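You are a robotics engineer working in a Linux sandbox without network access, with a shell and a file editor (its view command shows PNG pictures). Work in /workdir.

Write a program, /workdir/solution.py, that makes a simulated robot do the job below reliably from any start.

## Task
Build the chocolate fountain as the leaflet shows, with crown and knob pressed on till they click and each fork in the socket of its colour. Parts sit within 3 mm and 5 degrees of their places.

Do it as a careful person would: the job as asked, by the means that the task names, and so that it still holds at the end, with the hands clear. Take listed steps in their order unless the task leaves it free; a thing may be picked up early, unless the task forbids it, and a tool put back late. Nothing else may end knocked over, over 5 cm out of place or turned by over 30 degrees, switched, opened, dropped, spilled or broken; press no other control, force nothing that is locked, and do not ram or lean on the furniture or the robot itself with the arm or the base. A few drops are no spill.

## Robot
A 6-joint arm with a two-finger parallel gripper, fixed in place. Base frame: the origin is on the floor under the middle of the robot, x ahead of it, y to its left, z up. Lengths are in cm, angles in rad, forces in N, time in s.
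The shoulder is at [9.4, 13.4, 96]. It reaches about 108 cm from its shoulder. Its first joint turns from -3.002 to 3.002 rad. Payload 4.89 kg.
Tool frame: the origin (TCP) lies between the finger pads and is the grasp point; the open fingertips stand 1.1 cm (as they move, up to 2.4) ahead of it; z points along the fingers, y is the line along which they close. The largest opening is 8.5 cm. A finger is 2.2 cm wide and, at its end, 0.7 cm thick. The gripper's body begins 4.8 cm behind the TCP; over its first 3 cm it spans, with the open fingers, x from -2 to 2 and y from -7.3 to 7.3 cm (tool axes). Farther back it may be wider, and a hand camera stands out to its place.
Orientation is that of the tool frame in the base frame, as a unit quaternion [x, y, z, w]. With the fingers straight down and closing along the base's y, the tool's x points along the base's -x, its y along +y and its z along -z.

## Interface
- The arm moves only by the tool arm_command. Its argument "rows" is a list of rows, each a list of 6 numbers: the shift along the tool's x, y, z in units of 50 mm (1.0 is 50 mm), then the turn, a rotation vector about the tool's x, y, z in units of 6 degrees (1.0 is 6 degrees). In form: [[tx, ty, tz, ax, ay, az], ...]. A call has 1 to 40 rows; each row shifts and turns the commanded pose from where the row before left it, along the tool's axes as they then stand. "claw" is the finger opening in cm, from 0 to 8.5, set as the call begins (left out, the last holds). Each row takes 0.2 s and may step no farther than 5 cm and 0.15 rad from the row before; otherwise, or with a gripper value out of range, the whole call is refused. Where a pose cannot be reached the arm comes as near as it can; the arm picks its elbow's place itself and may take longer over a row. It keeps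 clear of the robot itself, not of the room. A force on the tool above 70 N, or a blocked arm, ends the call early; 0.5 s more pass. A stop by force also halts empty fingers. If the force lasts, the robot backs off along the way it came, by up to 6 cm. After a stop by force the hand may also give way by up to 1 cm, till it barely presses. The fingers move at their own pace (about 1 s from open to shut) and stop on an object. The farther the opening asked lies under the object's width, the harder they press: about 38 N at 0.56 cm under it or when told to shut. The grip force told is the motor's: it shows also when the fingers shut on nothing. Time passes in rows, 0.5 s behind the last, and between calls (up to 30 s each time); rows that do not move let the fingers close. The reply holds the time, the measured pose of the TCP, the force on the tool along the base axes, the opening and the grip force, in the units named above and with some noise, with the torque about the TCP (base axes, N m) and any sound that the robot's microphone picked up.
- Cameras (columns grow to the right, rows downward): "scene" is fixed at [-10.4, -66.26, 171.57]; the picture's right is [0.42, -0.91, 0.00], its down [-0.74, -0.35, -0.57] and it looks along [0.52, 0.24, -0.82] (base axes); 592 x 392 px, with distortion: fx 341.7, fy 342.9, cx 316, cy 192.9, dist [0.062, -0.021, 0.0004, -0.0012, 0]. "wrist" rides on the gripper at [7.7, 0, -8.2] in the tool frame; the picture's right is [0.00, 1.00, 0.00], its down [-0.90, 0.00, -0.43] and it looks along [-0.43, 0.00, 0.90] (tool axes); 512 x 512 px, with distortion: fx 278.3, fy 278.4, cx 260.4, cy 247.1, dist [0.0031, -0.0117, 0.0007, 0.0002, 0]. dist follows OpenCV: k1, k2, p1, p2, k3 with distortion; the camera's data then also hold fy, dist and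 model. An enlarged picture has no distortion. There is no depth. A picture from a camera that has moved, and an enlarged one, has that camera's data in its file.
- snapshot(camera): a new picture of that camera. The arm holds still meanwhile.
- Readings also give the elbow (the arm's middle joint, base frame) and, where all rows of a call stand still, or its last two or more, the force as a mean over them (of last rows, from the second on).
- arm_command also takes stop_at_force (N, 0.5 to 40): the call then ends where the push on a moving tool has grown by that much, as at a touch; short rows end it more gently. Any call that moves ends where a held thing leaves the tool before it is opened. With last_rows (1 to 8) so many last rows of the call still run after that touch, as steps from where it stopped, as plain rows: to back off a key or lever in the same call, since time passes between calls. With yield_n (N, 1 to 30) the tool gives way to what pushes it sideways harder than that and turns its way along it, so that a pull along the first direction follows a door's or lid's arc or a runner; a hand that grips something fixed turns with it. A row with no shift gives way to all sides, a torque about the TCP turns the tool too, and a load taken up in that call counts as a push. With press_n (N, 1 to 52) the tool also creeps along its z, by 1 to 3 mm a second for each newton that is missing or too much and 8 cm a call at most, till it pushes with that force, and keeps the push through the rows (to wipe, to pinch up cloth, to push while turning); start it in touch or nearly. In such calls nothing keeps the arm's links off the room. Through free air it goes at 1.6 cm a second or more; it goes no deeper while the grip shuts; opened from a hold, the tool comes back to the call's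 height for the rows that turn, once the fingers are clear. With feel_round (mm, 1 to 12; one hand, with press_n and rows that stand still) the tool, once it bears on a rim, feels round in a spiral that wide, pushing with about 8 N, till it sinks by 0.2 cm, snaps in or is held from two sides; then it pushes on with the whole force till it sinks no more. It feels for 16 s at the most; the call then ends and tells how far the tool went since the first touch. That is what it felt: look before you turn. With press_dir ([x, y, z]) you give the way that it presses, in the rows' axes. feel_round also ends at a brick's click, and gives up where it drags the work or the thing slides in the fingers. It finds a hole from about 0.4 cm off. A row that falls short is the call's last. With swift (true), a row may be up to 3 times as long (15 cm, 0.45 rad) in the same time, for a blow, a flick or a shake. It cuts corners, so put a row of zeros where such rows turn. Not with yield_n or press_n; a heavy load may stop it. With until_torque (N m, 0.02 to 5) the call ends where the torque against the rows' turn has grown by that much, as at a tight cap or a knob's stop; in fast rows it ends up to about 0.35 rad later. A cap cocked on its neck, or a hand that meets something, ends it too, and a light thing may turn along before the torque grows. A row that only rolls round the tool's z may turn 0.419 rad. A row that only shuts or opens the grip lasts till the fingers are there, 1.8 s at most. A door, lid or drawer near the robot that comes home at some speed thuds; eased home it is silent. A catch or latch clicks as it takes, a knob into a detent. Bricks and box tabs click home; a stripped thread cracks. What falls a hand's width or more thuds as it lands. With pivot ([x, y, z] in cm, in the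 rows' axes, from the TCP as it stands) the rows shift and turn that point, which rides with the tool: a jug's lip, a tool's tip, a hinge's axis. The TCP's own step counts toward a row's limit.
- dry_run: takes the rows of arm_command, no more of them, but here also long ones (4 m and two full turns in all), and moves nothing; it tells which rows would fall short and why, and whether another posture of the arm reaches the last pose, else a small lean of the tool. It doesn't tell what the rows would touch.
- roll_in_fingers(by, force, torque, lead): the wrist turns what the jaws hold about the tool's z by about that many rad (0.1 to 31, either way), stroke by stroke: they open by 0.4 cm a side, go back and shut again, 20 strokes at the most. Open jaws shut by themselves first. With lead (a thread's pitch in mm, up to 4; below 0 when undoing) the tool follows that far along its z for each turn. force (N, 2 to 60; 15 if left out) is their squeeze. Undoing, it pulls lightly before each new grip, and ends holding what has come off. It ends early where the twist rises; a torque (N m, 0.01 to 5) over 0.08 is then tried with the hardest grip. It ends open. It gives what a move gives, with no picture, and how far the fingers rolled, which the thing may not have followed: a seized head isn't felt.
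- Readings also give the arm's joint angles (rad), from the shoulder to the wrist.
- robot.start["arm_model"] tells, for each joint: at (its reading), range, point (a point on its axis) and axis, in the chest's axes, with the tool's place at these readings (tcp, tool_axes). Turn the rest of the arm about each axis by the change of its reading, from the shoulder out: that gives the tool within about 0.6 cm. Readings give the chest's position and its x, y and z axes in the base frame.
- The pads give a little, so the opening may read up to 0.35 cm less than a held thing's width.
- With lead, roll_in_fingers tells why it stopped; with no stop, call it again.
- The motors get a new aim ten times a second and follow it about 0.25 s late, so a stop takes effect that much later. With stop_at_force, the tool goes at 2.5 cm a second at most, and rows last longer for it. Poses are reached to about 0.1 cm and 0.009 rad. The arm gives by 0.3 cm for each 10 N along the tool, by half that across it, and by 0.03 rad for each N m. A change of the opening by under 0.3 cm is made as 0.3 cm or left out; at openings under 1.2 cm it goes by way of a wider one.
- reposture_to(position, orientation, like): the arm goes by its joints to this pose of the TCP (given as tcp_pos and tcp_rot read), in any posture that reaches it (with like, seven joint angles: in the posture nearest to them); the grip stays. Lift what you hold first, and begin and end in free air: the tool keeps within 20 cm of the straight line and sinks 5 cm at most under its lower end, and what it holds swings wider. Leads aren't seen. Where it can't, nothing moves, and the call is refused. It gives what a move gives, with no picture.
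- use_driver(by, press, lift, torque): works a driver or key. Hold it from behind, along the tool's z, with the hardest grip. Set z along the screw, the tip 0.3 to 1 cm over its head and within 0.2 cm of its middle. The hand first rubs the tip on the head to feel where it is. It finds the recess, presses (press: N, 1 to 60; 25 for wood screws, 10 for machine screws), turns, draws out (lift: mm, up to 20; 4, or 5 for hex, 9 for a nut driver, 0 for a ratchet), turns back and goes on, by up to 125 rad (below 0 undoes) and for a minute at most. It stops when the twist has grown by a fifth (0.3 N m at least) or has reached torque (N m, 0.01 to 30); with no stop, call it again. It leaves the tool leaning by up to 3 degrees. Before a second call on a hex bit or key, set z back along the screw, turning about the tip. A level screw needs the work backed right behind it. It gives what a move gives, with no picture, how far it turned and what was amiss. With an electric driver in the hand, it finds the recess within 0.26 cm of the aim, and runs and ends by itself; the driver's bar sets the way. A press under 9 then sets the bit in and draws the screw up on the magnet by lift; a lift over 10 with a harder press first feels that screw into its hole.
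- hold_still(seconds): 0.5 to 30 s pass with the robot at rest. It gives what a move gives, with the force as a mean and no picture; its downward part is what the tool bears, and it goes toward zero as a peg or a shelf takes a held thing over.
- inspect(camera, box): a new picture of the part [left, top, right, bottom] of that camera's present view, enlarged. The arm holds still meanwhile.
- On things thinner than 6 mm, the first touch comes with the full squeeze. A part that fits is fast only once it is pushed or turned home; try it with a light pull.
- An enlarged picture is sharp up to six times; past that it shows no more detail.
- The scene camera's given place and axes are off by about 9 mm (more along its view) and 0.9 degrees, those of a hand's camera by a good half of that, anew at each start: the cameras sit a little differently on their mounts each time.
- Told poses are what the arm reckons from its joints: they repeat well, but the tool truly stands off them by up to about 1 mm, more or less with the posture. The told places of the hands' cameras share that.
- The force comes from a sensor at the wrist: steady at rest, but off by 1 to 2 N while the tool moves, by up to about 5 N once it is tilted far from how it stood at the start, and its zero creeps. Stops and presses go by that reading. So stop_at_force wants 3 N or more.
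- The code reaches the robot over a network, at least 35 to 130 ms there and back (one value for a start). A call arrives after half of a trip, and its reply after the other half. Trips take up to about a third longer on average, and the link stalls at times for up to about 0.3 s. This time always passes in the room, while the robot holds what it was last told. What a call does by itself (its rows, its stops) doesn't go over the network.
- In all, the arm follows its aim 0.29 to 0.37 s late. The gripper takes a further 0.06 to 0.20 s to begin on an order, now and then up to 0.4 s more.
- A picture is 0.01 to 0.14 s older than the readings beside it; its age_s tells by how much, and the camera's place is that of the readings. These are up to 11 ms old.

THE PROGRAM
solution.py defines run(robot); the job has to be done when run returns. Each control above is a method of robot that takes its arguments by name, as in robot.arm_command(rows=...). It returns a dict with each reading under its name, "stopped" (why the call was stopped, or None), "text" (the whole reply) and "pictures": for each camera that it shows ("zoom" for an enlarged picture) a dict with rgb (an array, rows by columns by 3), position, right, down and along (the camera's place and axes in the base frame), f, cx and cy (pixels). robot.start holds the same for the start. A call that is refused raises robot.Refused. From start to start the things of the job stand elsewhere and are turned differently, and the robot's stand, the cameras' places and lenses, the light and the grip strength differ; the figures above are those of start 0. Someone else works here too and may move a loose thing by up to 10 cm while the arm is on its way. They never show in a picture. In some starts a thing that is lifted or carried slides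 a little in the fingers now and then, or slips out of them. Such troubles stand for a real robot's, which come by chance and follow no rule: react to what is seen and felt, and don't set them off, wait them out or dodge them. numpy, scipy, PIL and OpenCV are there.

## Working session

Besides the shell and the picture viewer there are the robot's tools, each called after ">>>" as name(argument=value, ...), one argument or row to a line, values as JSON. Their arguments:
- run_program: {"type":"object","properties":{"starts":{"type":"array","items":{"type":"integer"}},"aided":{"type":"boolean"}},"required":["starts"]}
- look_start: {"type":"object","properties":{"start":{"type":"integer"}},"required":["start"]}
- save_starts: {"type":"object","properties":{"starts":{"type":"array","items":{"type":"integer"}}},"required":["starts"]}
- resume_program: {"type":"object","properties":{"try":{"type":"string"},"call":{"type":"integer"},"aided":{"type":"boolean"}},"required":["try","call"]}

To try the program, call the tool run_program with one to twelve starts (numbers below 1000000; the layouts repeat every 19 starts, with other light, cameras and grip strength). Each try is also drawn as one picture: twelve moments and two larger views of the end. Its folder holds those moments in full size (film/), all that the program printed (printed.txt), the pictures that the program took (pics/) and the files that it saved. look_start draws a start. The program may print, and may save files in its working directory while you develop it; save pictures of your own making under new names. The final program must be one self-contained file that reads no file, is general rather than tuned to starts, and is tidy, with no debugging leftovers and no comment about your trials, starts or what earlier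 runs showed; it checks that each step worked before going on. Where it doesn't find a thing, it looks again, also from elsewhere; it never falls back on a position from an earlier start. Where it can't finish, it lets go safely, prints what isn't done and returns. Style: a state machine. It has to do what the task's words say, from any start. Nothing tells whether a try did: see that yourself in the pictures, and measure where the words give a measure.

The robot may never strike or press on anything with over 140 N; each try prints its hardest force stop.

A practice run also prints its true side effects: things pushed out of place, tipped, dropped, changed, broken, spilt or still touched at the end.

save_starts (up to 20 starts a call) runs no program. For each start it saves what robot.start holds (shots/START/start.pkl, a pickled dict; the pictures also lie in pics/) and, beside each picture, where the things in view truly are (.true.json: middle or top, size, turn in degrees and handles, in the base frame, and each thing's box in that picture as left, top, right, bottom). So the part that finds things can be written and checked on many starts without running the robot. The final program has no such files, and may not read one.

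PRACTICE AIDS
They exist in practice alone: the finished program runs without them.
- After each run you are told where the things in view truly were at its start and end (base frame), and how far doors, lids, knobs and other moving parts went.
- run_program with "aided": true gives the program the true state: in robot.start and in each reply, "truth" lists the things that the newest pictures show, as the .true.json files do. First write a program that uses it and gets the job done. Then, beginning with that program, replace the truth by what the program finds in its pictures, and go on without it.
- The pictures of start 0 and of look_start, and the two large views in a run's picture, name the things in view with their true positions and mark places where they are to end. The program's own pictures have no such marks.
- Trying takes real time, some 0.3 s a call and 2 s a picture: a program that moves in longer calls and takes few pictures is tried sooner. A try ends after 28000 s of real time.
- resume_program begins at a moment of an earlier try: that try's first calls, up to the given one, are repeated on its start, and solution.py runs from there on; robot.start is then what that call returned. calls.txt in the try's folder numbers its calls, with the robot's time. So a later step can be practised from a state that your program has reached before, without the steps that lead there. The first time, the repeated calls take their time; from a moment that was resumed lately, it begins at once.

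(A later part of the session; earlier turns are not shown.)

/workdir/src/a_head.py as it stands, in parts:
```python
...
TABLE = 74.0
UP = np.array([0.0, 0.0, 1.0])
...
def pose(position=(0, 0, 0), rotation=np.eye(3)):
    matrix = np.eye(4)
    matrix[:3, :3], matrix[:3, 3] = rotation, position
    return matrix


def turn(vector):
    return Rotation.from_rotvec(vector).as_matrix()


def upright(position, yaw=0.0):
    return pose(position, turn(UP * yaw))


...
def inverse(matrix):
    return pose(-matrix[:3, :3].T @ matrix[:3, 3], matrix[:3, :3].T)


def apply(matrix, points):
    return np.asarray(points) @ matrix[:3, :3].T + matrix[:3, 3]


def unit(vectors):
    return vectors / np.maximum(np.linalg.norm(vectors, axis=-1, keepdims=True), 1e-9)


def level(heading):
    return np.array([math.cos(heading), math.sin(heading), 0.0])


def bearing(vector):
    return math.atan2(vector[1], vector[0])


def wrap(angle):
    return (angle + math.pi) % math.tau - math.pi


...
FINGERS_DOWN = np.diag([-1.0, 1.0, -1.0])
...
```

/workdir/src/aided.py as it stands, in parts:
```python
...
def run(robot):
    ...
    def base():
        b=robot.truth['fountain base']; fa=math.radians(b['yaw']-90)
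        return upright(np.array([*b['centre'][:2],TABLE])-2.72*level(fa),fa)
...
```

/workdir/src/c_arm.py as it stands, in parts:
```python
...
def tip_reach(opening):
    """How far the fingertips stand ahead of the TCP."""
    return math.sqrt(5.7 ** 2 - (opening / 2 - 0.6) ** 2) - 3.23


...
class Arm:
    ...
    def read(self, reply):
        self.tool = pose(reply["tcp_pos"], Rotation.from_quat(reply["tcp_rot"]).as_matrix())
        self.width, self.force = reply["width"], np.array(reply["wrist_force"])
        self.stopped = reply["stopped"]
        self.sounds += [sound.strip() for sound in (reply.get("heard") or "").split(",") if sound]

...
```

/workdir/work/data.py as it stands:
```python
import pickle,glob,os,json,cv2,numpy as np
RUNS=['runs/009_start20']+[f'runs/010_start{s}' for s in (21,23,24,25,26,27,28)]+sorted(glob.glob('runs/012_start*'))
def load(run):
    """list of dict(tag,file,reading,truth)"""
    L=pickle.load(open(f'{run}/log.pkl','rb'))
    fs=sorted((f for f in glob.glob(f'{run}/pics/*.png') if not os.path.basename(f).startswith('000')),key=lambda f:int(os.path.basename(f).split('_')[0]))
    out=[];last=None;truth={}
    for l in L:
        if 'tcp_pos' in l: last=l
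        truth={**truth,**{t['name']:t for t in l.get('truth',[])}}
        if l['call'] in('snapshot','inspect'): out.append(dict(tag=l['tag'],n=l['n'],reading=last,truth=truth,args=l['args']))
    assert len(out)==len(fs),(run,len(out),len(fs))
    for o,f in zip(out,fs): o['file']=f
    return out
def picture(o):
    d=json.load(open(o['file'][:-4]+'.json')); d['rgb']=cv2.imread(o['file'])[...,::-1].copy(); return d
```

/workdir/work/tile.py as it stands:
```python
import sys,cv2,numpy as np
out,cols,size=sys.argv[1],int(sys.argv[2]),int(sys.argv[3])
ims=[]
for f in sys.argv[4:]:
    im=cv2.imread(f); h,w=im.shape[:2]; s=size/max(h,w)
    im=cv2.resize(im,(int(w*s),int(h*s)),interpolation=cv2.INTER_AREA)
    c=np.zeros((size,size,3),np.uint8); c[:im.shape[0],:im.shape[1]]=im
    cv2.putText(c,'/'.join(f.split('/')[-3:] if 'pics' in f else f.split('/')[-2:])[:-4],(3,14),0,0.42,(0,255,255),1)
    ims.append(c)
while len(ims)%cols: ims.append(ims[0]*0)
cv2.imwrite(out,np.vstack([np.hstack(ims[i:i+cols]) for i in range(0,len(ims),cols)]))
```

View /tmp/t.png

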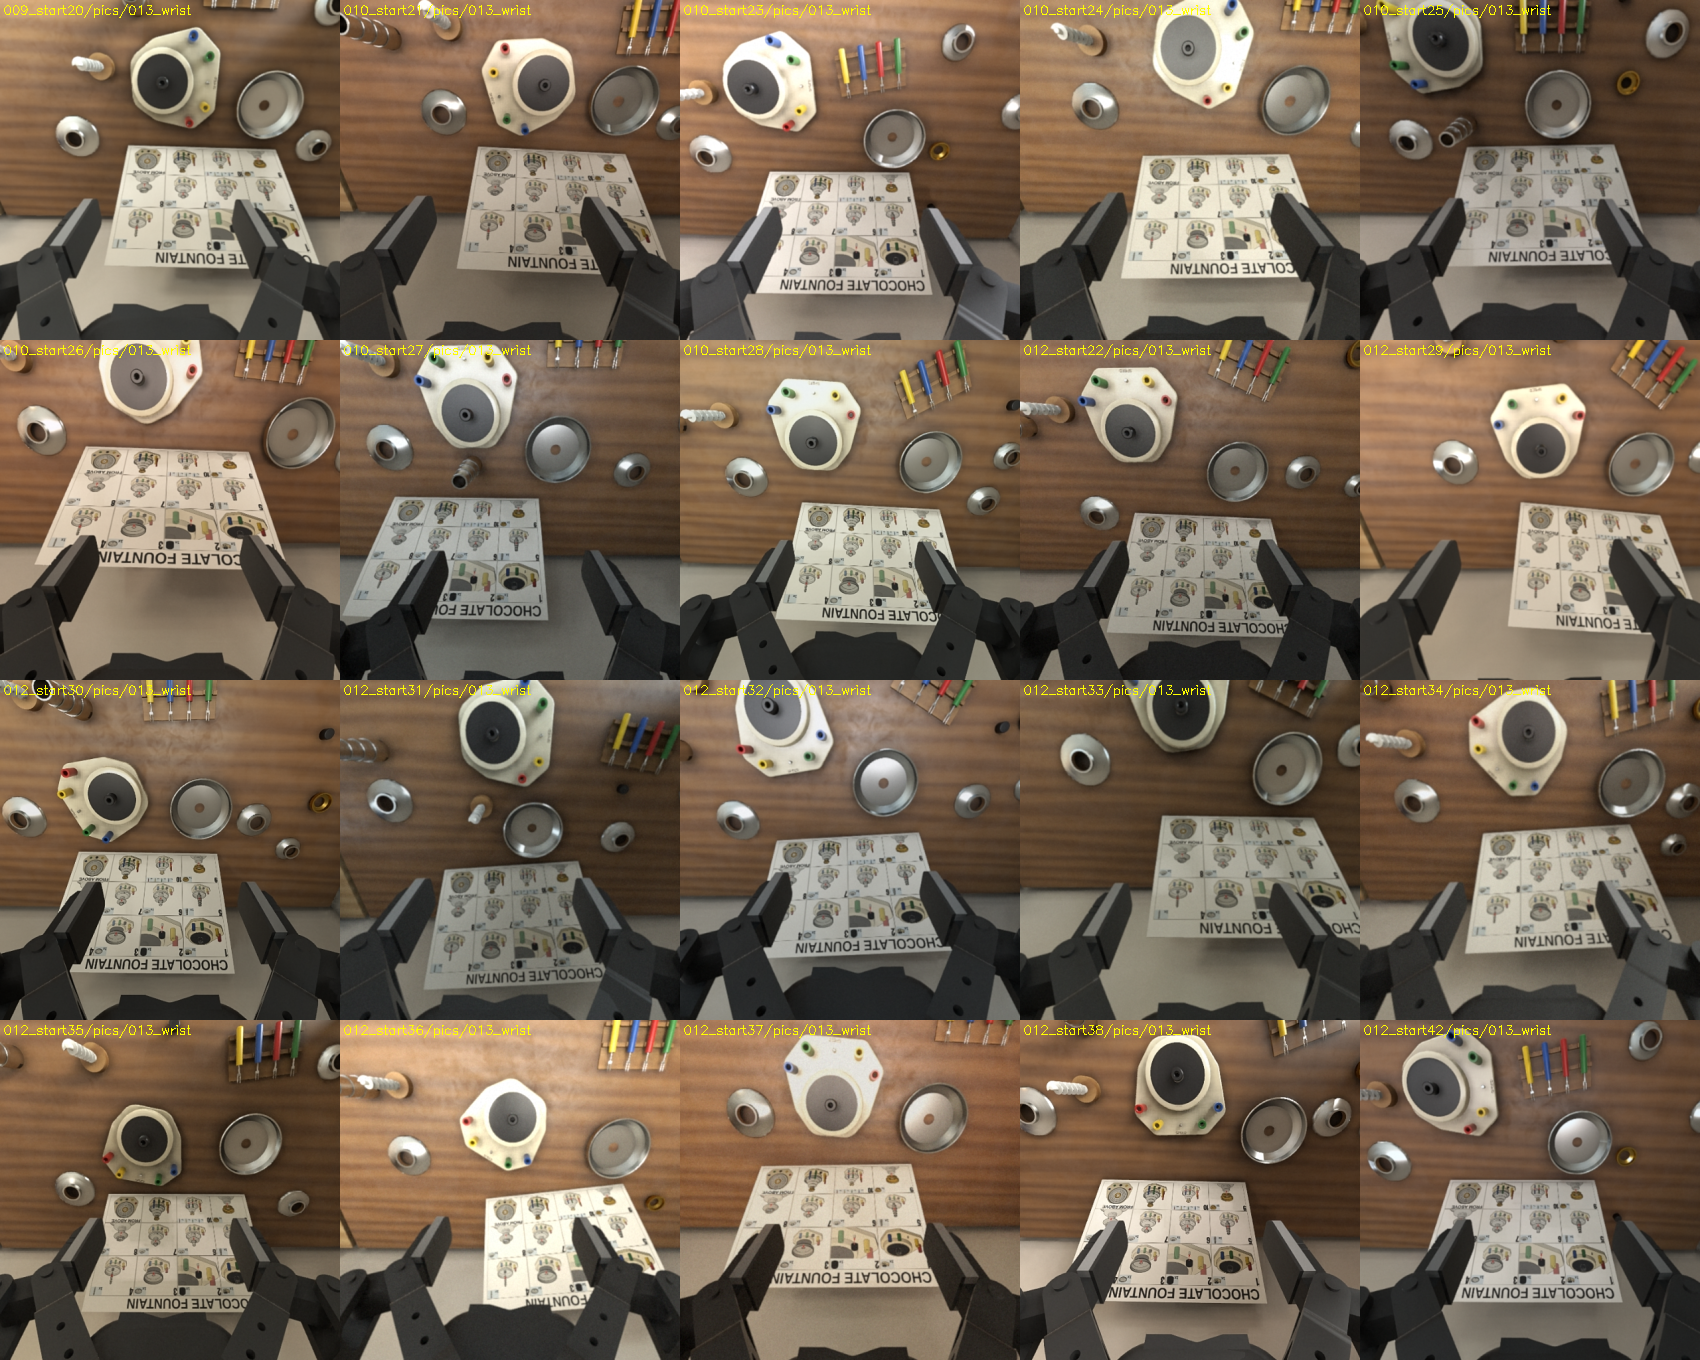

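```bash
cd /workdir && python3 - <<'E'
import sys; sys.path.insert(0,'work')
from data import *
exec(open('src/a_head.py').read())
for r in RUNS:
    o=[o for o in load(r) if o['tag']=='survey'][4]; p=picture(o); rd=o['reading']
    T=pose(rd['tcp_pos'],Rotation.from_quat(rd['tcp_rot']).as_matrix())
    M=inverse(T)@pose(p['position'],np.column_stack([p['right'],p['down'],p['along']]))
    print(r[-7:],M[:3,3].round(2),M[:3,2].round(3),M[:3,0].round(3),p['f'],p['cx'],p['cy'],p['dist'][:2],rd['width'])
E
```

```text
start20 [ 7.52 -0.1  -8.07] [-0.43   0.002  0.903] [ 0.     1.    -0.002] 278.3 260.4 247.1 [0.0031, -0.0117] 8.53
start21 [ 7.77  0.11 -8.05] [-0.43   0.001  0.903] [0.005 1.    0.001] 278.3 260.4 247.1 [0.0031, -0.0117] 8.51
start23 [ 7.76  0.12 -8.1 ] [-0.432 -0.     0.902] [0. 1. 0.] 278.3 260.4 247.1 [0.0031, -0.0117] 8.52
start24 [ 7.78 -0.06 -8.11] [-0.429 -0.001  0.903] [-0.001  1.     0.   ] 278.3 260.4 247.1 [0.0031, -0.0117] 8.52
start25 [ 7.72  0.15 -8.06] [-0.43  -0.001  0.903] [-0.  1.  0.] 278.3 260.4 247.1 [0.0031, -0.0117] 8.53
start26 [ 7.71  0.1  -8.07] [-0.431 -0.     0.902] [0.001 1.    0.001] 278.3 260.4 247.1 [0.0031, -0.0117] 8.52
start27 [ 7.84 -0.03 -8.1 ] [-0.43   0.     0.903] [0.001 1.    0.   ] 278.3 260.4 247.1 [0.0031, -0.0117] 8.53
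start28 [ 7.38  0.13 -7.65] [-0.431  0.002  0.902] [ 0.     1.    -0.002] 278.3 260.4 247.1 [0.0031, -0.0117] 8.51
start22 [ 7.84 -0.1  -8.05] [-0.431  0.001  0.902] [ 0.001  1.    -0.001] 278.3 260.4 247.1 [0.0031, -0.0117] 8.53
start29 [ 7.63 -0.11 -8.05] [-0.43   0.001  0.903] [ 0.001  1.    -0.001] 278.3 260.4 247.1 [0.0031, -0.0117] 8.52
start30 [ 7.68 -0.14 -8.06] [-0.428 -0.     0.904] [0.002 1.    0.001] 278.3 260.4 247.1 [0.0031, -0.0117] 8.53
start31 [ 7.59 -0.16 -8.08] [-0.43   0.002  0.903] [ 0.001  1.    -0.001] 278.3 260.4 247.1 [0.0031, -0.0117] 8.51
start32 [ 7.75  0.13 -8.08] [-0.43   0.001  0.903] [ 0.     1.    -0.001] 278.3 260.4 247.1 [0.0031, -0.0117] 8.52
start33 [ 7.88  0.04 -8.06] [-0.432  0.001  0.902] [-0.001  1.    -0.001] 278.3 260.4 247.1 [0.0031, -0.0117] 8.52
start34 [ 7.67 -0.12 -8.09] [-0.43  -0.001  0.903] [-0.001  1.     0.001] 278.3 260.4 247.1 [0.0031, -0.0117] 8.51
start35 [ 7.7  -0.14 -8.09] [-0.43   0.002  0.903] [-0.001  1.    -0.002] 278.3 260.4 247.1 [0.0031, -0.0117] 8.51
start36 [ 7.77  0.14 -8.07] [-0.431 -0.     0.903] [-0.003  1.    -0.001] 278.3 260.4 247.1 [0.0031, -0.0117] 8.51
start37 [ 7.82 -0.09 -8.11] [-0.43   0.     0.903] [0.002 1.    0.001] 278.3 260.4 247.1 [0.0031, -0.0117] 8.5
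start38 [ 7.62  0.11 -8.03] [-0.432 -0.001  0.902] [-0.     1.     0.001] 278.3 260.4 247.1 [0.0031, -0.0117] 8.51
start42 [ 7.56  0.01 -8.06] [-0.431  0.002  0.902] [ 0.001  1.    -0.002] 278.3 260.4 247.1 [0.0031, -0.0117] 8.52
```

```bash
cd /workdir && python3 work/tile.py /tmp/t.png 3 512 runs/010_start28/pics/013_wrist.png runs/012_start29/pics/013_wrist.png runs/012_start35/pics/013_wrist.png
```

```text
(no output)
```

View /tmp/t.png

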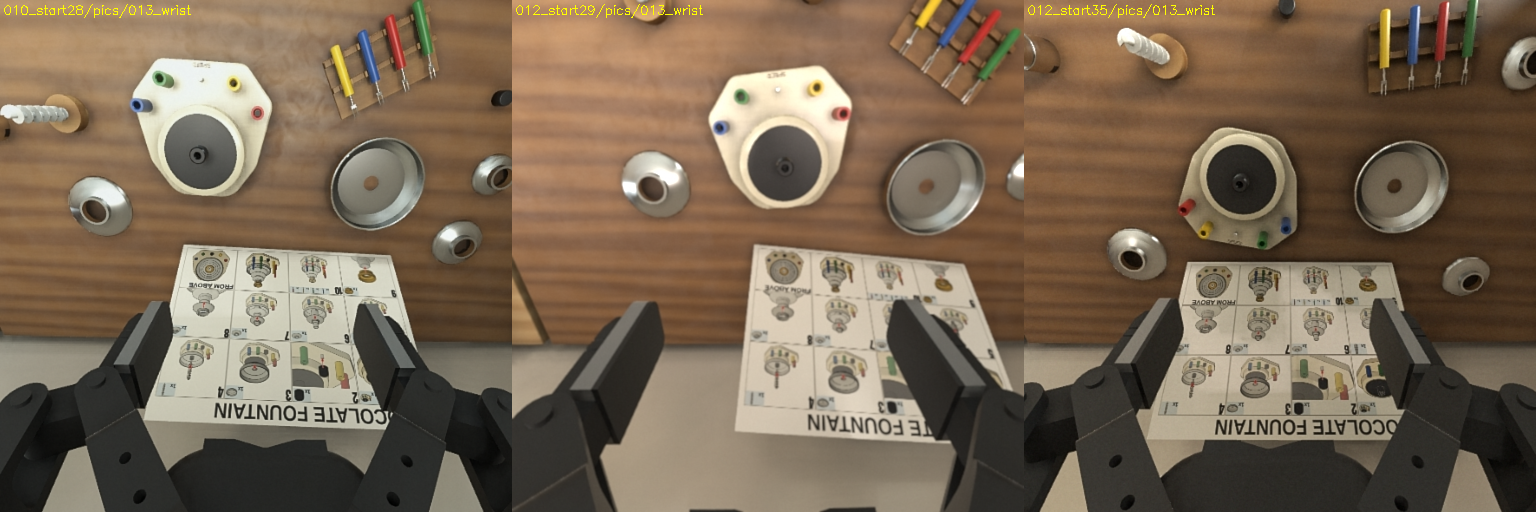

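```bash
cd /workdir && cat >> work/data.py <<'E'
def show(run,tags,out='/tmp/t.png',cols=5,size=340,extra=[]):
    import subprocess
    D=load(run); fs=[o['file'] for t in tags for o in D if o['tag']==t]
    subprocess.run(['python3','work/tile.py',out,str(cols),str(size)]+fs+extra)
E
python3 - <<'E'
import sys; sys.path.insert(0,'work')
from data import *
show('runs/012_start32',[a+' '+n for n in ('auger','green dipping fork','fountain crown') for a in ('look','near','held','both','placed')])
E
```

```text
(no output)
```

View /tmp/t.png

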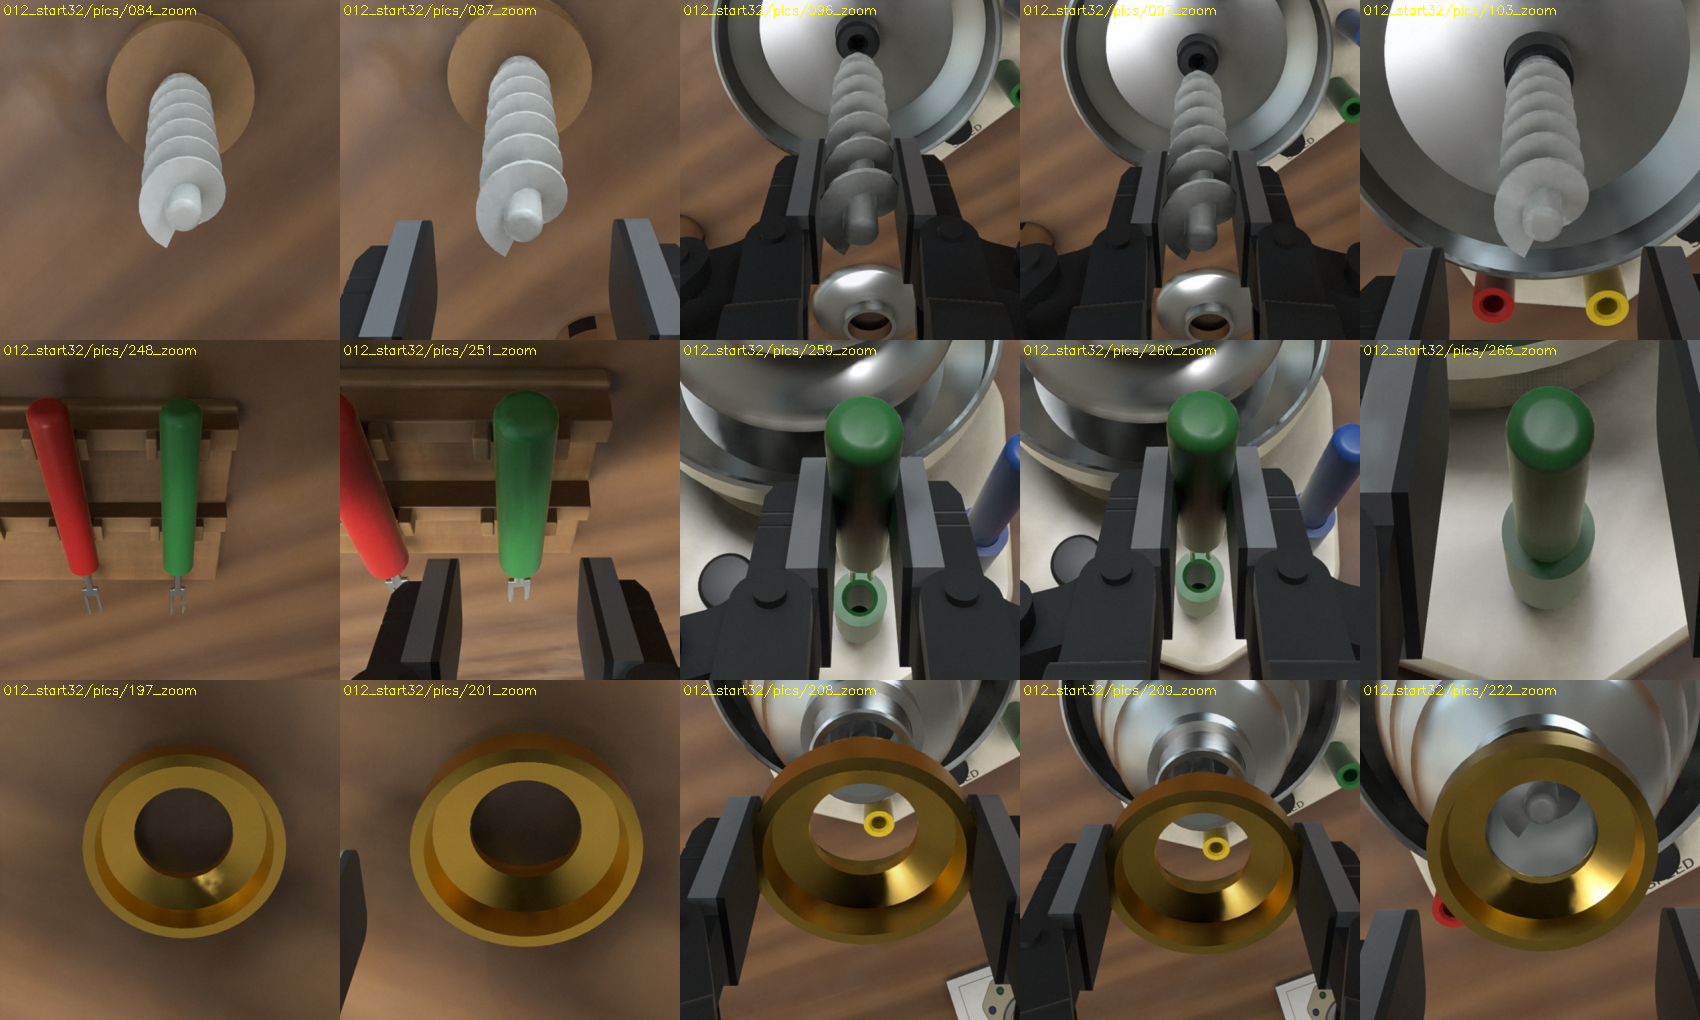

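```bash
cd /workdir && mkdir -p old && cp src/*.py old/ && cat > src/b_shapes.py <<'E'

# ---------------------------------------------------------------- shapes

class Turned:
    """A turned body. Its section lists (radius, height), outwards along the foot and back over the top."""

    CELL = 0.04

    def __init__(self, *section, spot=(0.0, 0.0)):
        self.section, self.spot = np.array(section, float), np.array([*spot, 0.0])
        self.normals = unit((np.roll(self.section, -1, 0) - self.section)[:, ::-1] * [1, -1])
        self.radius, self.height = self.section.max(0)
        self.solid = np.zeros((int(self.height / self.CELL) + 4, int(self.radius / self.CELL) + 4), np.uint8)
        cv2.fillPoly(self.solid, [np.round(self.section / self.CELL).astype(np.int32) + [0, 1]], 1)
        self.solid = cv2.erode(self.solid, np.ones((5, 5)))

    def contains(self, points):
        points = points - self.spot
        row = np.clip(points[..., 2] / self.CELL + 1.5, 0, self.solid.shape[0] - 1)
        column = np.minimum(np.hypot(points[..., 0], points[..., 1]) / self.CELL + 0.5, self.solid.shape[1] - 1)
        return self.solid[row.astype(int), column.astype(int)] > 0

    def edges(self, eye):
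        """Points and directions of its creases and of its contour as seen from the eye."""
        eye, pieces = eye - self.spot, []
        for k, (radius, z) in enumerate(self.section):
            if radius == 0:
                continue
            out = circle(1, 0, int(min(72, 20 + 12 * radius)))
            ring = out * radius + UP * z
            normals = self.normals[[k - 1, k]]
            before, after = (((out * n[0] + UP * n[1]) * (eye - ring)).sum(1) > 0 for n in normals)
            shown = (before | after) if normals[0] @ normals[1] < 0.75 else (before != after)
            pieces.append((ring[shown], np.cross(UP, out)[shown]))
            next_radius, next_z = self.section[(k + 1) % len(self.section)]
            across, upward = normals[1]
            if across > 0 and next_z - z > 0.3:
                cosine = (radius - upward * (eye[2] - z) / across) / max(math.hypot(eye[0], eye[1]), 1e-6)
                for sign in (-1, 1) if abs(cosine) < 1 else ():
                    side = level(bearing(eye) + sign * math.acos(cosine))
                    pieces.append(line(side * radius + UP * z, side * next_radius + UP * next_z))
        points, directions = map(np.vstack, zip(*pieces))
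        return points + self.spot, directions


class Screw:
    """A screw's flight round the z axis."""

    def __init__(self, radius, bottom, height, pitch):
        self.radius, self.bottom, self.height, self.pitch = radius, bottom, height, pitch
        self.spot = np.zeros(3)

    def contains(self, points):
        x, y, z = np.moveaxis(points, -1, 0)
        under_flight = ((self.height - z) / self.pitch + np.arctan2(y, x) / math.tau) % 1
        return (np.hypot(x, y) < self.radius - 0.1) & (under_flight < 0.15) & (z > self.bottom) & (z < self.height)

    def edges(self, eye):
        z = np.arange(self.height, self.bottom, -self.pitch / 30)
        angles = (z - self.height) / self.pitch * math.tau
        points = np.stack([self.radius * np.cos(angles), self.radius * np.sin(angles), z], 1)
        return points, unit(np.gradient(points, axis=0))


def circle(radius, z, count):
    angles = np.linspace(0, math.tau, count, endpoint=False)
    return np.stack([radius * np.cos(angles), radius * np.sin(angles), np.full(count, float(z))], 1)


def line(start, end, spacing=0.2):
    count = math.ceil(np.linalg.norm(end - start) / spacing)
    return start + np.outer((np.arange(count) + 0.5) / count, end - start), np.tile(unit(end - start), (count, 1))


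def hidden(points, eye, bodies):
    """Which of the points lie behind one of the bodies, given as (shapes, pose)."""
    result = np.zeros(len(points), bool)
    for shapes, at in bodies:
        starts = apply(inverse(at), points)
        ways = unit(eye - points) @ at[:3, :3]
        for shape in shapes:
            size = math.hypot(shape.radius, shape.height / 2)
            offset = shape.spot + UP * shape.height / 2 - starts
            nearest = (offset * ways).sum(1)
            rays = np.flatnonzero(~result & ((offset ** 2).sum(1) - nearest ** 2 < size ** 2) & (nearest > -size))
            lengths = np.maximum(nearest[rays, None] + np.arange(-size, size, 0.12), 0)
            result[rays] = shape.contains(starts[rays, None] + lengths[..., None] * ways[rays, None]).any(1)
    return result


def outline(shapes, at, eye, others=()):
    """Points and directions of the edges that an eye sees on the shapes, in their own frame."""
    points, directions = map(np.vstack, zip(*(shape.edges(apply(inverse(at), eye)) for shape in shapes)))
    seen = ~hidden(apply(at, points), eye, [(shapes, at), *others])
    return points[seen], directions[seen]
E
cat > src/d_vision.py <<'E'

# ---------------------------------------------------------------- pictures

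def nudges(steps):
    """Poses for rows of three shifts and a rotation vector."""
    steps = np.atleast_2d(steps)
    matrices = np.tile(np.eye(4), (len(steps), 1, 1))
    matrices[:, :3, :3], matrices[:, :3, 3] = turn(steps[:, 3:]), steps[:, :3]
    return matrices


def sample(image, pixels):
    pixels = pixels.astype(np.float32)
    return cv2.remap(image, pixels[..., 0], pixels[..., 1], cv2.INTER_LINEAR)


def doubled(vectors):
    """Vectors at twice their angle, so that opposite ones become alike."""
    x, y = vectors[..., 0], vectors[..., 1]
    return np.stack([x * x - y * y, 2 * x * y], -1)


def edge_field(shades, faint=0.12):
    """The doubled direction of the gradient: of length 1 on a clear edge and near 0 elsewhere."""
    dx, dy = (cv2.Sobel(shades, cv2.CV_32F, *order) / 8 for order in ((1, 0), (0, 1)))
    xx, yy, xy = (cv2.transform(product, np.ones((1, 3))) for product in (dx * dx, dy * dy, dx * dy))
    return np.dstack([xx - yy, 2 * xy]) / (xx + yy + faint ** 2)[..., None]


def hand_blocks(opening):
    """Convex pieces, in the tool frame, that cover what the hand's camera sees of the hand."""
    tip, half = tip_reach(opening), opening / 2
    finger = [[(1.15, half - 0.02, tip + 0.05), (1.15, half + 0.8, tip + 0.05),
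               (1.15, half - 0.02, tip - 3.9), (1.15, half + 0.8, tip - 3.9), (0.8, half + 1.5, tip - 0.9)],
              [(1.4, half + 0.3, tip - 3.2), (1.4, half + 2.6, tip - 2.9), (2.0, half / 3 + 5.6, -5.6),
               (2.0, half / 3 + 4.5, -8.5), (2.0, 0.5, -7.0)],
              [(2.2, 0, -4.7), (2.2, 3.5, -4.7), (3.8, 0, -7.5), (3.8, 3.8, -7.5)]]
    return [np.vstack([np.array(block) * [x, side, 1] for x in (-1, 1)]) for block in finger for side in (-1, 1)]


class Camera:
    """The hand's camera. It sits a little off the mount that the robot tells; error is what was found of that."""

    def __init__(self, robot, arm):
        self.robot, self.arm = robot, arm
        self.lens = robot.start["pictures"]["wrist"]
        self.mount = inverse(arm.tool) @ told_pose(self.lens)
        self.error = np.eye(4)

    def wide(self):
        return Picture(self, self.robot.snapshot(camera="wrist")["pictures"]["wrist"], self.arm.width)

    def close(self, points, margin):
        """An enlarged picture of the points and that much round them."""
        seen = apply(inverse(self.arm.tool @ self.mount @ self.error), points)
        depth = np.maximum(seen[:, 2:], 3)
        pixels = seen[:, :2] / depth * self.lens["f"] + [self.lens["cx"], self.lens["cy"]]
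        last = min(self.lens["rgb"].shape[:2]) - 1
        low, high = (np.clip(end, 0, last) for end in ((pixels - margin * self.lens["f"] / depth).min(0),
                                                       (pixels + margin * self.lens["f"] / depth).max(0)))
        size = max(last / 5, (high - low).max())
        low = np.clip((low + high - size) / 2, 0, last - size)
        reply = self.robot.inspect(camera="wrist", box=[int(value) for value in (*low, *(low + size))])
        return Picture(self, reply["pictures"]["zoom"], self.arm.width)


def told_pose(data):
    return pose(data["position"], np.column_stack([data["right"], data["down"], data["along"]]))


class Picture:
    def __init__(self, camera, data, opening):
        self.camera, self.told, self.opening = camera, told_pose(data), opening
        self.tool = self.told @ inverse(camera.mount)
        self.lens = np.array([[data["f"], 0, data["cx"]], [0, data.get("fy", data["f"]), data["cy"]], [0, 0, 1]])
        self.rgb = cv2.undistort(np.ascontiguousarray(data["rgb"]), self.lens, np.array(data.get("dist", [0.0] * 5)))
        shades = np.sqrt(self.rgb.astype(np.float32) + 4)
        self.shades = cv2.GaussianBlur(shades, (0, 0), 0.9)
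        self.edges = edge_field(self.shades)

    @property
    def frame(self):
        return self.told @ self.camera.error

    @property
    def eye(self):
        return self.frame[:3, 3]

    def project(self, points, frame=None):
        seen = apply(inverse(self.frame if frame is None else frame), points) @ self.lens.T
        return seen[..., :2] / np.maximum(seen[..., 2:], 0.5)

    def scale(self, points):
        """Pixels to the cm at these points."""
        return self.lens[0, 0] / np.maximum((points - self.eye) @ self.frame[:3, 2], 3)

    def free(self):
        """1 where neither the hand nor the picture's border is in the way."""
        mask = np.zeros(self.rgb.shape[:2], np.uint8)
        mask[4:-4, 4:-4] = 1
        for block in hand_blocks(self.opening):
            corners = self.project(apply(self.tool, block))
            cv2.fillConvexPoly(mask, cv2.convexHull(corners.round().astype(np.int32)), 0)
        return mask

    def outline(self, shapes, at, others):
        """The edge points that should show, in the shapes' frame, and the edges' normals in the picture."""
        points, directions = outline(shapes, at, self.eye, others)
        pixels = self.project(apply(at, points))
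        along = self.project(apply(at, points + 0.01 * directions)) - pixels
        shown = sample(self.free(), pixels[None])[0] > 0 if len(points) else np.zeros(0, bool)
        return points[shown], unit(along[shown, ::-1] * [1, -1])

    def nearest_edges(self, pixels, normals, reach):
        """How far along each normal the best edge lies, and how clear it is (0 to 1)."""
        offsets = np.arange(-math.ceil(reach) - 1.5, math.ceil(reach) + 1.6, 0.5)
        probes = pixels[:, None] + offsets[:, None] * normals[:, None]
        shades = sample(self.shades, probes)
        slope = np.linalg.norm(shades[:, 2:] - shades[:, :-2], axis=2)
        clear = (sample(self.edges, probes[:, 2:-2]) * doubled(normals)[:, None]).sum(2)
        left, middle, right = slope[:, :-2], slope[:, 1:-1], slope[:, 2:]
        peaks = (middle > left) & (middle >= right) & (np.abs(offsets[2:-2]) <= reach)
        merit = peaks * np.maximum(clear, 0) * middle ** 0.3 * np.exp(-(offsets[2:-2] / reach) ** 2)
        best = np.arange(len(pixels)), merit.argmax(1)
        fine = 0.25 * (left - right)[best] / np.minimum((left - 2 * middle + right)[best], -1e-6)
        return offsets[2:-2][best[1]] + np.clip(fine, -0.25, 0.25), np.maximum(clear * peaks, 0)[best]


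@dataclass
class Match:
    at: np.ndarray
    support: float  # the share of its outline that lies on edges of the pictures
    points: int     # how much outline there was to see


def refine(pictures, shapes, guess, frame, slack, others=(), camera_slack=None, reaches=(0.25, 0.15, 0.1, 0.07)):
    """Draws the shapes' outline onto the pictures' edges. slack is how far the guess may be off: three
    shifts and three turns in the axes of frame. With camera_slack the camera's error is fitted too."""
    slack = np.concatenate([slack, np.zeros(6) if camera_slack is None else camera_slack])
    loose, change = np.flatnonzero(slack), np.zeros(12)
    camera, first_error = pictures[0].camera, pictures[0].camera.error

    def poses(values):
        moved, camera_moved = nudges(values.reshape(2, 6))
        return frame @ moved @ inverse(frame) @ guess, first_error @ camera_moved

    for reach in (*reaches, None):
        at, camera.error = poses(change)
        trials = [poses(change + 1e-4 * np.eye(12)[k]) for k in loose]
        rows = []
        for picture in pictures:
            points, normals = picture.outline(shapes, at, others)
            if len(points) < 8:
                continue
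            pixels, scale = picture.project(apply(at, points)), picture.scale(apply(at, points)).mean()
            offsets, clear = picture.nearest_edges(pixels, normals, max(1.5, (reach or 0.06) * scale))
            slopes = [((picture.project(apply(trial, points), picture.told @ error) - pixels) * normals).sum(1) / 1e-4
                      for trial, error in trials]
            noise = max(0.5, 0.03 * scale)
            rows.append(np.column_stack([clear, offsets / noise, *(slope / noise for slope in slopes)]))
        if not rows:
            return Match(guess, 0.0, 0)
        table = np.vstack(rows)
        clear, offsets, slopes = table[:, 0], table[:, 1], table[:, 2:]
        if reach is None:
            return Match(at, float((clear > 0.5).mean()), len(clear))
        step, prior = np.zeros(len(loose)), slack[loose] ** -2.0
        for softness in (16, 6, 2, 1):
            weights = 0.1 * clear ** 2 / (1 + (offsets - slopes @ step) ** 2 / softness)
            step = np.linalg.solve(slopes.T * weights @ slopes + np.diag(prior),
                                   slopes.T * weights @ offsets - prior * change[loose])
        change[loose] += step


def locate(pictures, shapes, guess, frame, ranges, slack, others=(), tries=4):
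    """Tries the shapes at a grid of poses round the guess and refines the best few. ranges maps an axis
    (0 to 2 shifts, 3 to 5 turns, in the axes of frame) to the values to try."""
    grid = np.meshgrid(*ranges.values(), indexing="ij")
    steps = np.zeros((grid[0].size, 6))
    steps[:, list(ranges)] = np.stack(grid, -1).reshape(len(steps), -1)
    trials = frame @ nudges(steps) @ inverse(frame) @ guess
    scores = np.zeros(len(trials))
    for picture in pictures:
        points, normals = picture.outline(shapes, guess, others)
        if len(points) < 8:
            continue
        points, normals = (values[::1 + len(points) // 300] for values in (points, normals))
        blur = max(0.6, 0.06 * picture.scale(apply(guess, points)).mean())
        edges = cv2.GaussianBlur(picture.edges * picture.free()[..., None], (0, 0), blur)
        for first in range(0, len(trials), 2000):
            some = trials[first:first + 2000]
            pixels = picture.project(points @ some[:, :3, :3].transpose(0, 2, 1) + some[:, None, :3, 3])
            scores[first:first + 2000] += (sample(edges, pixels) * doubled(normals)).sum((1, 2))
    peaks = np.flatnonzero(scores == maximum_filter(scores.reshape(grid[0].shape), 3).ravel())
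    matches = [refine(pictures, shapes, trials[k], frame, slack, others)
               for k in peaks[np.argsort(-scores[peaks])[:tries]]]
    most = max(match.points for match in matches)
    return max(matches, key=lambda match: match.support * math.sqrt(match.points / max(most, 1)))
E
cat > work/models.py <<'E'
SOCKETS = {"blue": (6.4, 8.8), "green": (10.0, 5.2), "yellow": (10.0, -5.2), "red": (6.4, -8.8)}
PIN = (10.6, 0.0)
def tier(rim,bore):
    return [Turned((bore,1.25),(rim-0.5,0),(rim,0),(rim,0.25),(bore+0.43,1.5),(bore+0.43,2.5),(bore,2.5))]
SHAPES={
'fountain base':[Turned((0,2),(7.0,2),(7.0,3.9),(6.8,4.3),(5.8,4.45),(5.8,4.5),(0,4.5)),Turned((0,4.5),(1.25,4.5),(1.25,6.8),(1.05,7.0),(0.57,7.0),(0.4,6.8),(0.4,5.2),(0,5.2))]+[Turned((0.44,2),(0.93,2),(0.93,6.0),(0.6,6.0),(0.44,5.85),spot=s) for s in SOCKETS.values()],
'speed knob':[Turned((0,0),(1.21,0),(1.21,1.55),(1.14,1.72),(1.0,1.8),(0,1.8))],
'fountain basin':[Turned((1.32,0),(6.1,0),(8.0,1.6),(8.0,3.35),(7.65,3.35),(7.6,1.74),(6.0,0.3),(1.32,0.3))],
'auger':[Turned((0,0),(0.35,0),(0.35,1.8),(0.9,1.8),(0.9,2.1),(0.45,2.1),(0.45,12.6),(0.4,12.75),(0.3,12.8),(0,12.8)),Screw(1.1,2.3,12.0,1.63)],
'fountain column':[Turned((1.3,0),(2.35,0),(2.35,4.45),(2.1,4.7),(2.1,7.65),(1.85,7.9),(1.85,10.75),(1.6,11.0),(1.6,14.1),(1.3,14.1))],
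'large tier':tier(5.9,2.17),'medium tier':tier(4.8,1.92),'small tier':tier(3.72,1.67),
'fountain crown':[Turned((1.7,0),(2.0,0),(2.0,1.0),(2.6,1.6),(2.6,2.2),(2.3,2.2),(2.3,1.7),(1.32,1.1),(1.32,0.8),(1.7,0.8))],
}
for c in SOCKETS: SHAPES[c+' dipping fork']=[Turned((0,3.5),(0.45,3.5),(0.6,3.62),(0.65,3.85),(0.65,10.2),(0.58,10.43),(0.42,10.57),(0.2,10.6),(0,10.6)),Turned((0,0),(0.36,0),(0.36,2.0),(0.14,2.1),(0.14,3.5),(0,3.5))]
E
cat > work/lab.py <<'E'
import sys,time; sys.path.insert(0,'/workdir/work')
from data import *
for f in ('src/a_head.py','src/b_shapes.py','src/c_arm.py','src/d_vision.py','work/models.py'): exec(compile(open(f).read(),f,'exec'))
np.set_printoptions(precision=2,suppress=True,linewidth=160)
class Cam:
    def __init__(s,run):
        s.error=np.eye(4); d=json.load(open(run+'/pics/000_wrist.json')); s.mount=inverse(pose([55.24,1.43,106.89],FINGERS_DOWN))@told_pose(d)
        s.mount=pose([7.7,0,-8.2],np.column_stack([[0,1,0],[-0.9026,0,-0.4305],[-0.4305,0,0.9026]]))
        if os.path.exists(run+'/error.npy'): s.error=np.load(run+'/error.npy')
    def pic(s,o): return Picture(s,picture(o),o['reading']['width'])
def base_true(t):
    b=t['fountain base']; fa=math.radians(b['yaw']-90); return upright(np.array([*b['centre'][:2],TABLE])-2.72*level(fa),fa)
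def true_pose(t,name):
    t=t[name]; c=np.array(t['centre']); h=t['size'][2]
    if t['tilt']>60:
        z=level(math.radians(t['yaw']-90)); return pose(c-z*h/2,np.column_stack([np.cross(UP,z),UP,z]))
    return upright(c-UP*h/2,math.radians(t['yaw']))
def draw(p,items,others=()):
    im=p.rgb[...,::-1].copy(); im=(255*(im/255.)**0.7).astype(np.uint8); m=p.free(); im[(cv2.dilate(m,np.ones((3,3)))!=m)]=(255,255,0)
    for shapes,at in items:
        pts,n=p.outline(shapes,at,others)
        if len(pts)<2: continue
        px=p.project(apply(at,pts)); off,cl=p.nearest_edges(px,n,max(1.5,0.06*p.scale(apply(at,pts)).mean()))
        for q,c in zip(px,cl): cv2.circle(im,(int(q[0]*8),int(q[1]*8)),8,(0,255,0) if c>0.5 else (255,0,255),-1,cv2.LINE_AA,3)
    return im
def sheet(ims,cols=3,size=512,out='/tmp/t.png'):
    ims=[cv2.resize(i,(size,size),interpolation=cv2.INTER_AREA) for i in ims]
    while len(ims)%cols: ims.append(ims[0]*0)
    cv2.imwrite(out,np.vstack([np.hstack(ims[i:i+cols]) for i in range(0,len(ims),cols)]))
def label(im,s):
    cv2.putText(im,s,(4,20),0,0.6,(0,255,255),2); return im
E
cat > work/cal.py <<'E'
exec(open('work/lab.py').read())
ims=[]
for r in RUNS:
    t0=time.time(); D=load(r); cam=Cam(r); cam.error=np.eye(4); C=[o for o in D if o['tag']=='calib']; P=[cam.pic(o) for o in C]; B=base_true(C[-1]['truth']); S=SHAPES['fountain base']
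    # per picture free pose, then mount from these
    ms=[]
    for p in P:
        fr=pose(apply(B,[2.7,0,4]),np.column_stack([p.frame[:3,0],np.cross(unit(p.eye-apply(B,[2.7,0,4])),p.frame[:3,0]),unit(p.eye-apply(B,[2.7,0,4]))]))
        fr[:3,:3]=Rotation.from_matrix(fr[:3,:3]).as_matrix()
        a=np.arange(-1.6,1.61,0.16)
        ms.append(locate([p],S,B,fr,{0:a,1:a,2:np.arange(-2,2.1,0.5),5:np.arange(-0.06,0.061,0.02)},[1,1,1,.02,.02,.03]))
    E=[inverse(p.told)@B@inverse(m.at)@p.told for p,m in zip(P,ms)]
    cam.error=pose(np.mean([e[:3,3] for e in E],0),Rotation.from_matrix([e[:3,:3] for e in E]).mean().as_matrix())
    m=refine(P,S,B,B,[1,1,0,0,0,.05],camera_slack=[1,1,1,.03,.03,.03],reaches=(.3,.25,.2,.15,.1,.07,.07))
    np.save(r+'/error.npy',cam.error)
    print(r[-7:],np.array([x.support for x in ms]),round(m.support,2),m.points,m.at[:3,3]-B[:3,3],round(math.degrees(bearing(m.at[:3,0])-bearing(B[:3,0])),1),cam.error[:3,3],np.degrees(Rotation.from_matrix(cam.error[:3,:3]).as_rotvec()),round(time.time()-t0,1))
    if len(ims)<3: ims.append(draw(P[len(ims)],[(S,m.at)]))
sheet(ims)
E
python3 work/cal.py
```

```text
start20 [0.85 0.81 0.85] 0.84 3000 [ 0.14 -0.24  0.  ] -0.1 [ 0.3   0.1  -0.19] [ 0.34  0.29 -0.42] 2.2
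start21 [0.88 0.86 0.89] 0.88 2993 [-0.13  0.13  0.  ] 0.2 [0.32 0.43 0.83] [-0.03 -0.04 -0.19] 2.1
start23 [0.89 0.87 0.88] 0.88 3001 [0.03 0.14 0.  ] 0.1 [ 0.02 -0.33  0.33] [-0.03  0.13 -0.98] 2.1
start24 [0.9  0.91 0.9 ] 0.9 2993 [-0.2   0.02  0.  ] -1.7 [-0.01  0.5   0.9 ] [-0.58 -0.73  1.32] 2.1
start25 [0.83 0.84 0.83] 0.83 2988 [0.07 0.15 0.  ] 0.0 [ 0.02 -0.02 -0.28] [-0.57  0.37 -0.4 ] 2.1
start26 [0.86 0.88 0.9 ] 0.88 2999 [0.08 0.07 0.  ] -0.2 [0.1  0.51 0.63] [ 0.33  0.43 -0.19] 2.2
start27 [0.92 0.88 0.92] 0.9 2980 [-0.17  0.09  0.  ] -0.5 [ 0.21 -0.64  0.06] [-0.46 -1.01  0.69] 2.1
start28 [0.9  0.88 0.91] 0.9 2986 [0.16 0.03 0.  ] 0.3 [-0.17 -0.23 -1.75] [ 0.04  0.07 -0.65] 2.1
start22 [0.9  0.87 0.92] 0.89 2993 [-0.08  0.13  0.  ] 0.2 [-0.08  0.07 -0.55] [0.49 0.41 0.47] 2.3
start29 [0.88 0.86 0.87] 0.87 2988 [0.02 0.   0.  ] 1.0 [-0.4   0.28  1.23] [-0.15  0.86 -0.56] 2.2
start30 [0.93 0.91 0.93] 0.92 2982 [-0.06 -0.18  0.  ] -0.1 [ 0.04 -0.18  0.11] [-0.53  0.22 -0.13] 2.1
start31 [0.84 0.85 0.88] 0.86 3001 [-0.02 -0.02  0.  ] -0.1 [0.6  0.21 0.29] [-0.34  0.09  0.75] 2.0
start32 [0.9 0.9 0.9] 0.9 3011 [0.05 0.08 0.  ] 0.6 [-0.24  0.45 -0.5 ] [-0.12  0.01 -0.17] 1.9
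start33 [0.84 0.87 0.84] 0.85 2987 [-0.13  0.13  0.  ] -0.4 [-0.55  0.05  0.29] [0.46 0.48 0.2 ] 2.1
start34 [0.88 0.83 0.84] 0.85 2991 [-0.13 -0.2   0.  ] 0.1 [ 0.02 -0.03 -0.47] [ 0.42  0.4  -0.03] 2.2
start35 [0.88 0.85 0.89] 0.86 3015 [-0.13 -0.04  0.  ] 0.8 [ 0.05  0.02 -0.91] [ 0.15  0.66 -1.13] 2.2
start36 [0.89 0.87 0.9 ] 0.88 3000 [0.05 0.09 0.  ] 0.2 [ 0.19  0.08 -1.31] [ 0.32 -0.29  0.12] 2.2
start37 [0.91 0.88 0.92] 0.9 2977 [-0.23 -0.05  0.  ] -0.6 [ 0.21 -0.04  0.5 ] [ 0.05 -0.69  0.9 ] 2.1
start38 [0.89 0.87 0.9 ] 0.89 3012 [ 0.1  -0.09  0.  ] 0.7 [-0.22  0.09  0.15] [ 0.11  0.11 -0.75] 2.2
start42 [0.92 0.89 0.89] 0.9 3011 [0.15 0.01 0.  ] -0.4 [-0.63  0.18  0.38] [ 0.34 -0.13 -0.37] 2.0
```

View /tmp/t.png

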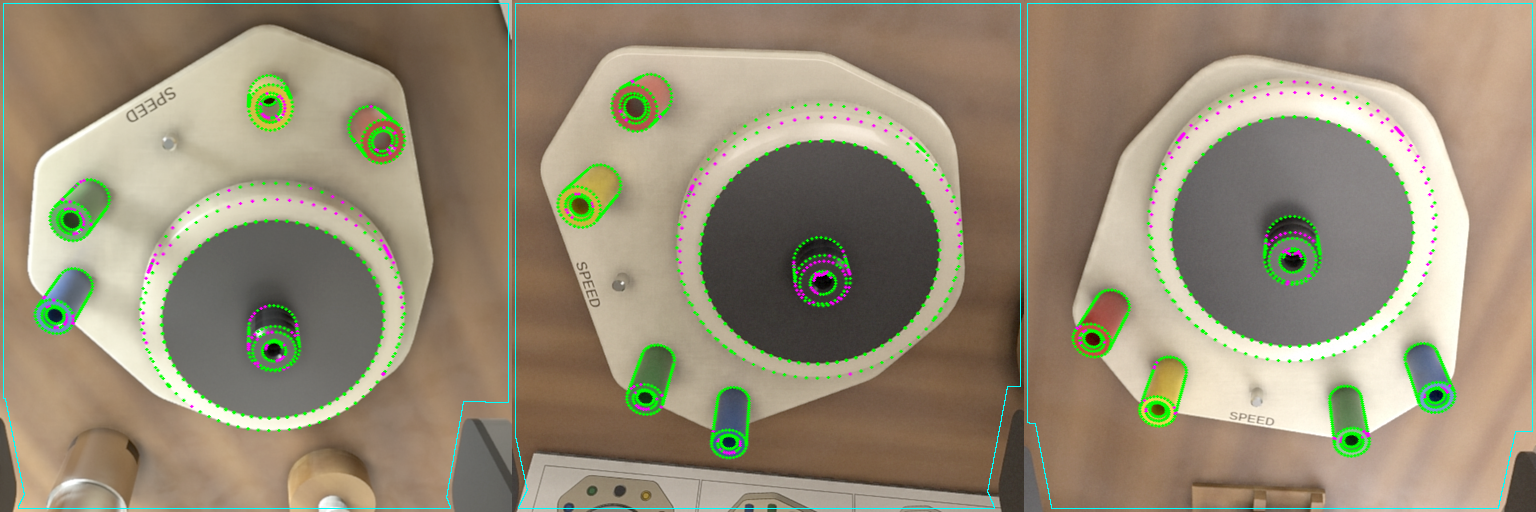

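```bash
cd /workdir && cat > work/parts.py <<'E'
exec(open('work/lab.py').read())
names=sys.argv[2:]; tag=sys.argv[1]; ims=[]
for r in RUNS[::1]:
    D=load(r); cam=Cam(r)
    for name in names:
        O=[o for o in D if o['tag']==tag+' '+name]
        if not O: continue
        o=O[-1]; p=cam.pic(o); T=true_pose(o['truth'],name); S=SHAPES[name]; a=np.arange(-0.8,0.81,0.1)
        if name=='auger': m=locate([p],S,T,T,{0:a[4:-4],1:a[4:-4],5:np.arange(0,6.28,0.3)},[.5,.5,0,0,0,1])
        elif 'fork' in name: m=locate([p],S,T,pose(apply(T,[0,0,7]),T[:3,:3]),{0:a,2:a,4:np.arange(-.1,.11,.025)},[.5,0,.5,0,.1,0])
        else: m=locate([p],S,T,T,{0:a,1:a},[.5,.5,0,0,0,0])
        d=(m.at[:3,3]-T[:3,3])@p.tool[:3,:3]
        if 'fork' in name: d=(apply(m.at,[0,0,5.3])-apply(T,[0,0,5.3]))@T[:3,:3]
        ims.append((name,d,m.support,m.points,r,p,S,m.at,wrap(bearing(m.at[:3,0])-bearing(T[:3,0]))))
out=[]
for name in names:
    X=[x for x in ims if x[0]==name]; d=np.array([x[1] for x in X]); s=np.array([x[2] for x in X])
    print(name,len(X),'mean',d.mean(0),'sd',d.std(0),'max',np.abs(d).max(0),'support',np.sort(s)[[0,1,len(s)//2,-1]],'pts',min(x[3] for x in X))
    if name=='auger': print(np.degrees([x[-1] for x in X]).round())
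    x=X[np.argsort(s)[len(s)//2]]; out.append(label(draw(x[5],[(x[6],x[7])]),x[4][-7:]))
sheet(out,3,512)
E
python3 work/parts.py look 'speed knob' 'fountain basin' auger 'fountain column' 'large tier' 'medium tier' 'small tier' 'fountain crown' 'red dipping fork'
```

```text
speed knob 20 mean [ 0.   -0.01 -0.01] sd [0.11 0.12 0.03] max [0.21 0.24 0.15] support [0.92 0.94 1.   1.  ] pts 49
fountain basin 20 mean [-0.   -0.02  0.  ] sd [0.16 0.12 0.  ] max [0.32 0.29 0.  ] support [0.85 0.85 0.89 0.92] pts 311
auger 20 mean [ 0.02 -0.02 -0.  ] sd [0.12 0.1  0.  ] max [0.31 0.24 0.  ] support [0.69 0.73 0.86 0.93] pts 173
[-41. -55. -48. -67. -53. -47. -64. -55. -56. -45. -50. -55. -59. -54. -57. -54. -59. -77. -52. -49.]
fountain column 20 mean [-0.02 -0.04 -0.  ] sd [0.12 0.12 0.  ] max [0.33 0.26 0.  ] support [0.74 0.75 0.85 0.89] pts 374
large tier 20 mean [-0.03 -0.03 -0.  ] sd [0.12 0.11 0.  ] max [0.34 0.25 0.01] support [0.75 0.75 0.81 0.89] pts 242
medium tier 20 mean [-0.03 -0.   -0.  ] sd [0.11 0.13 0.01] max [0.28 0.29 0.03] support [0.79 0.8  0.85 0.92] pts 233
small tier 20 mean [-0.04  0.    0.  ] sd [0.11 0.14 0.01] max [0.28 0.37 0.03] support [0.8  0.81 0.87 0.92] pts 212
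fountain crown 20 mean [ 0.    0.02 -0.  ] sd [0.13 0.11 0.01] max [0.27 0.24 0.02] support [0.75 0.78 0.83 0.86] pts 222
red dipping fork 19 mean [0.01 0.   0.04] sd [0.14 0.   0.14] max [0.35 0.   0.29] support [0.65 0.65 0.67 0.73] pts 166
```

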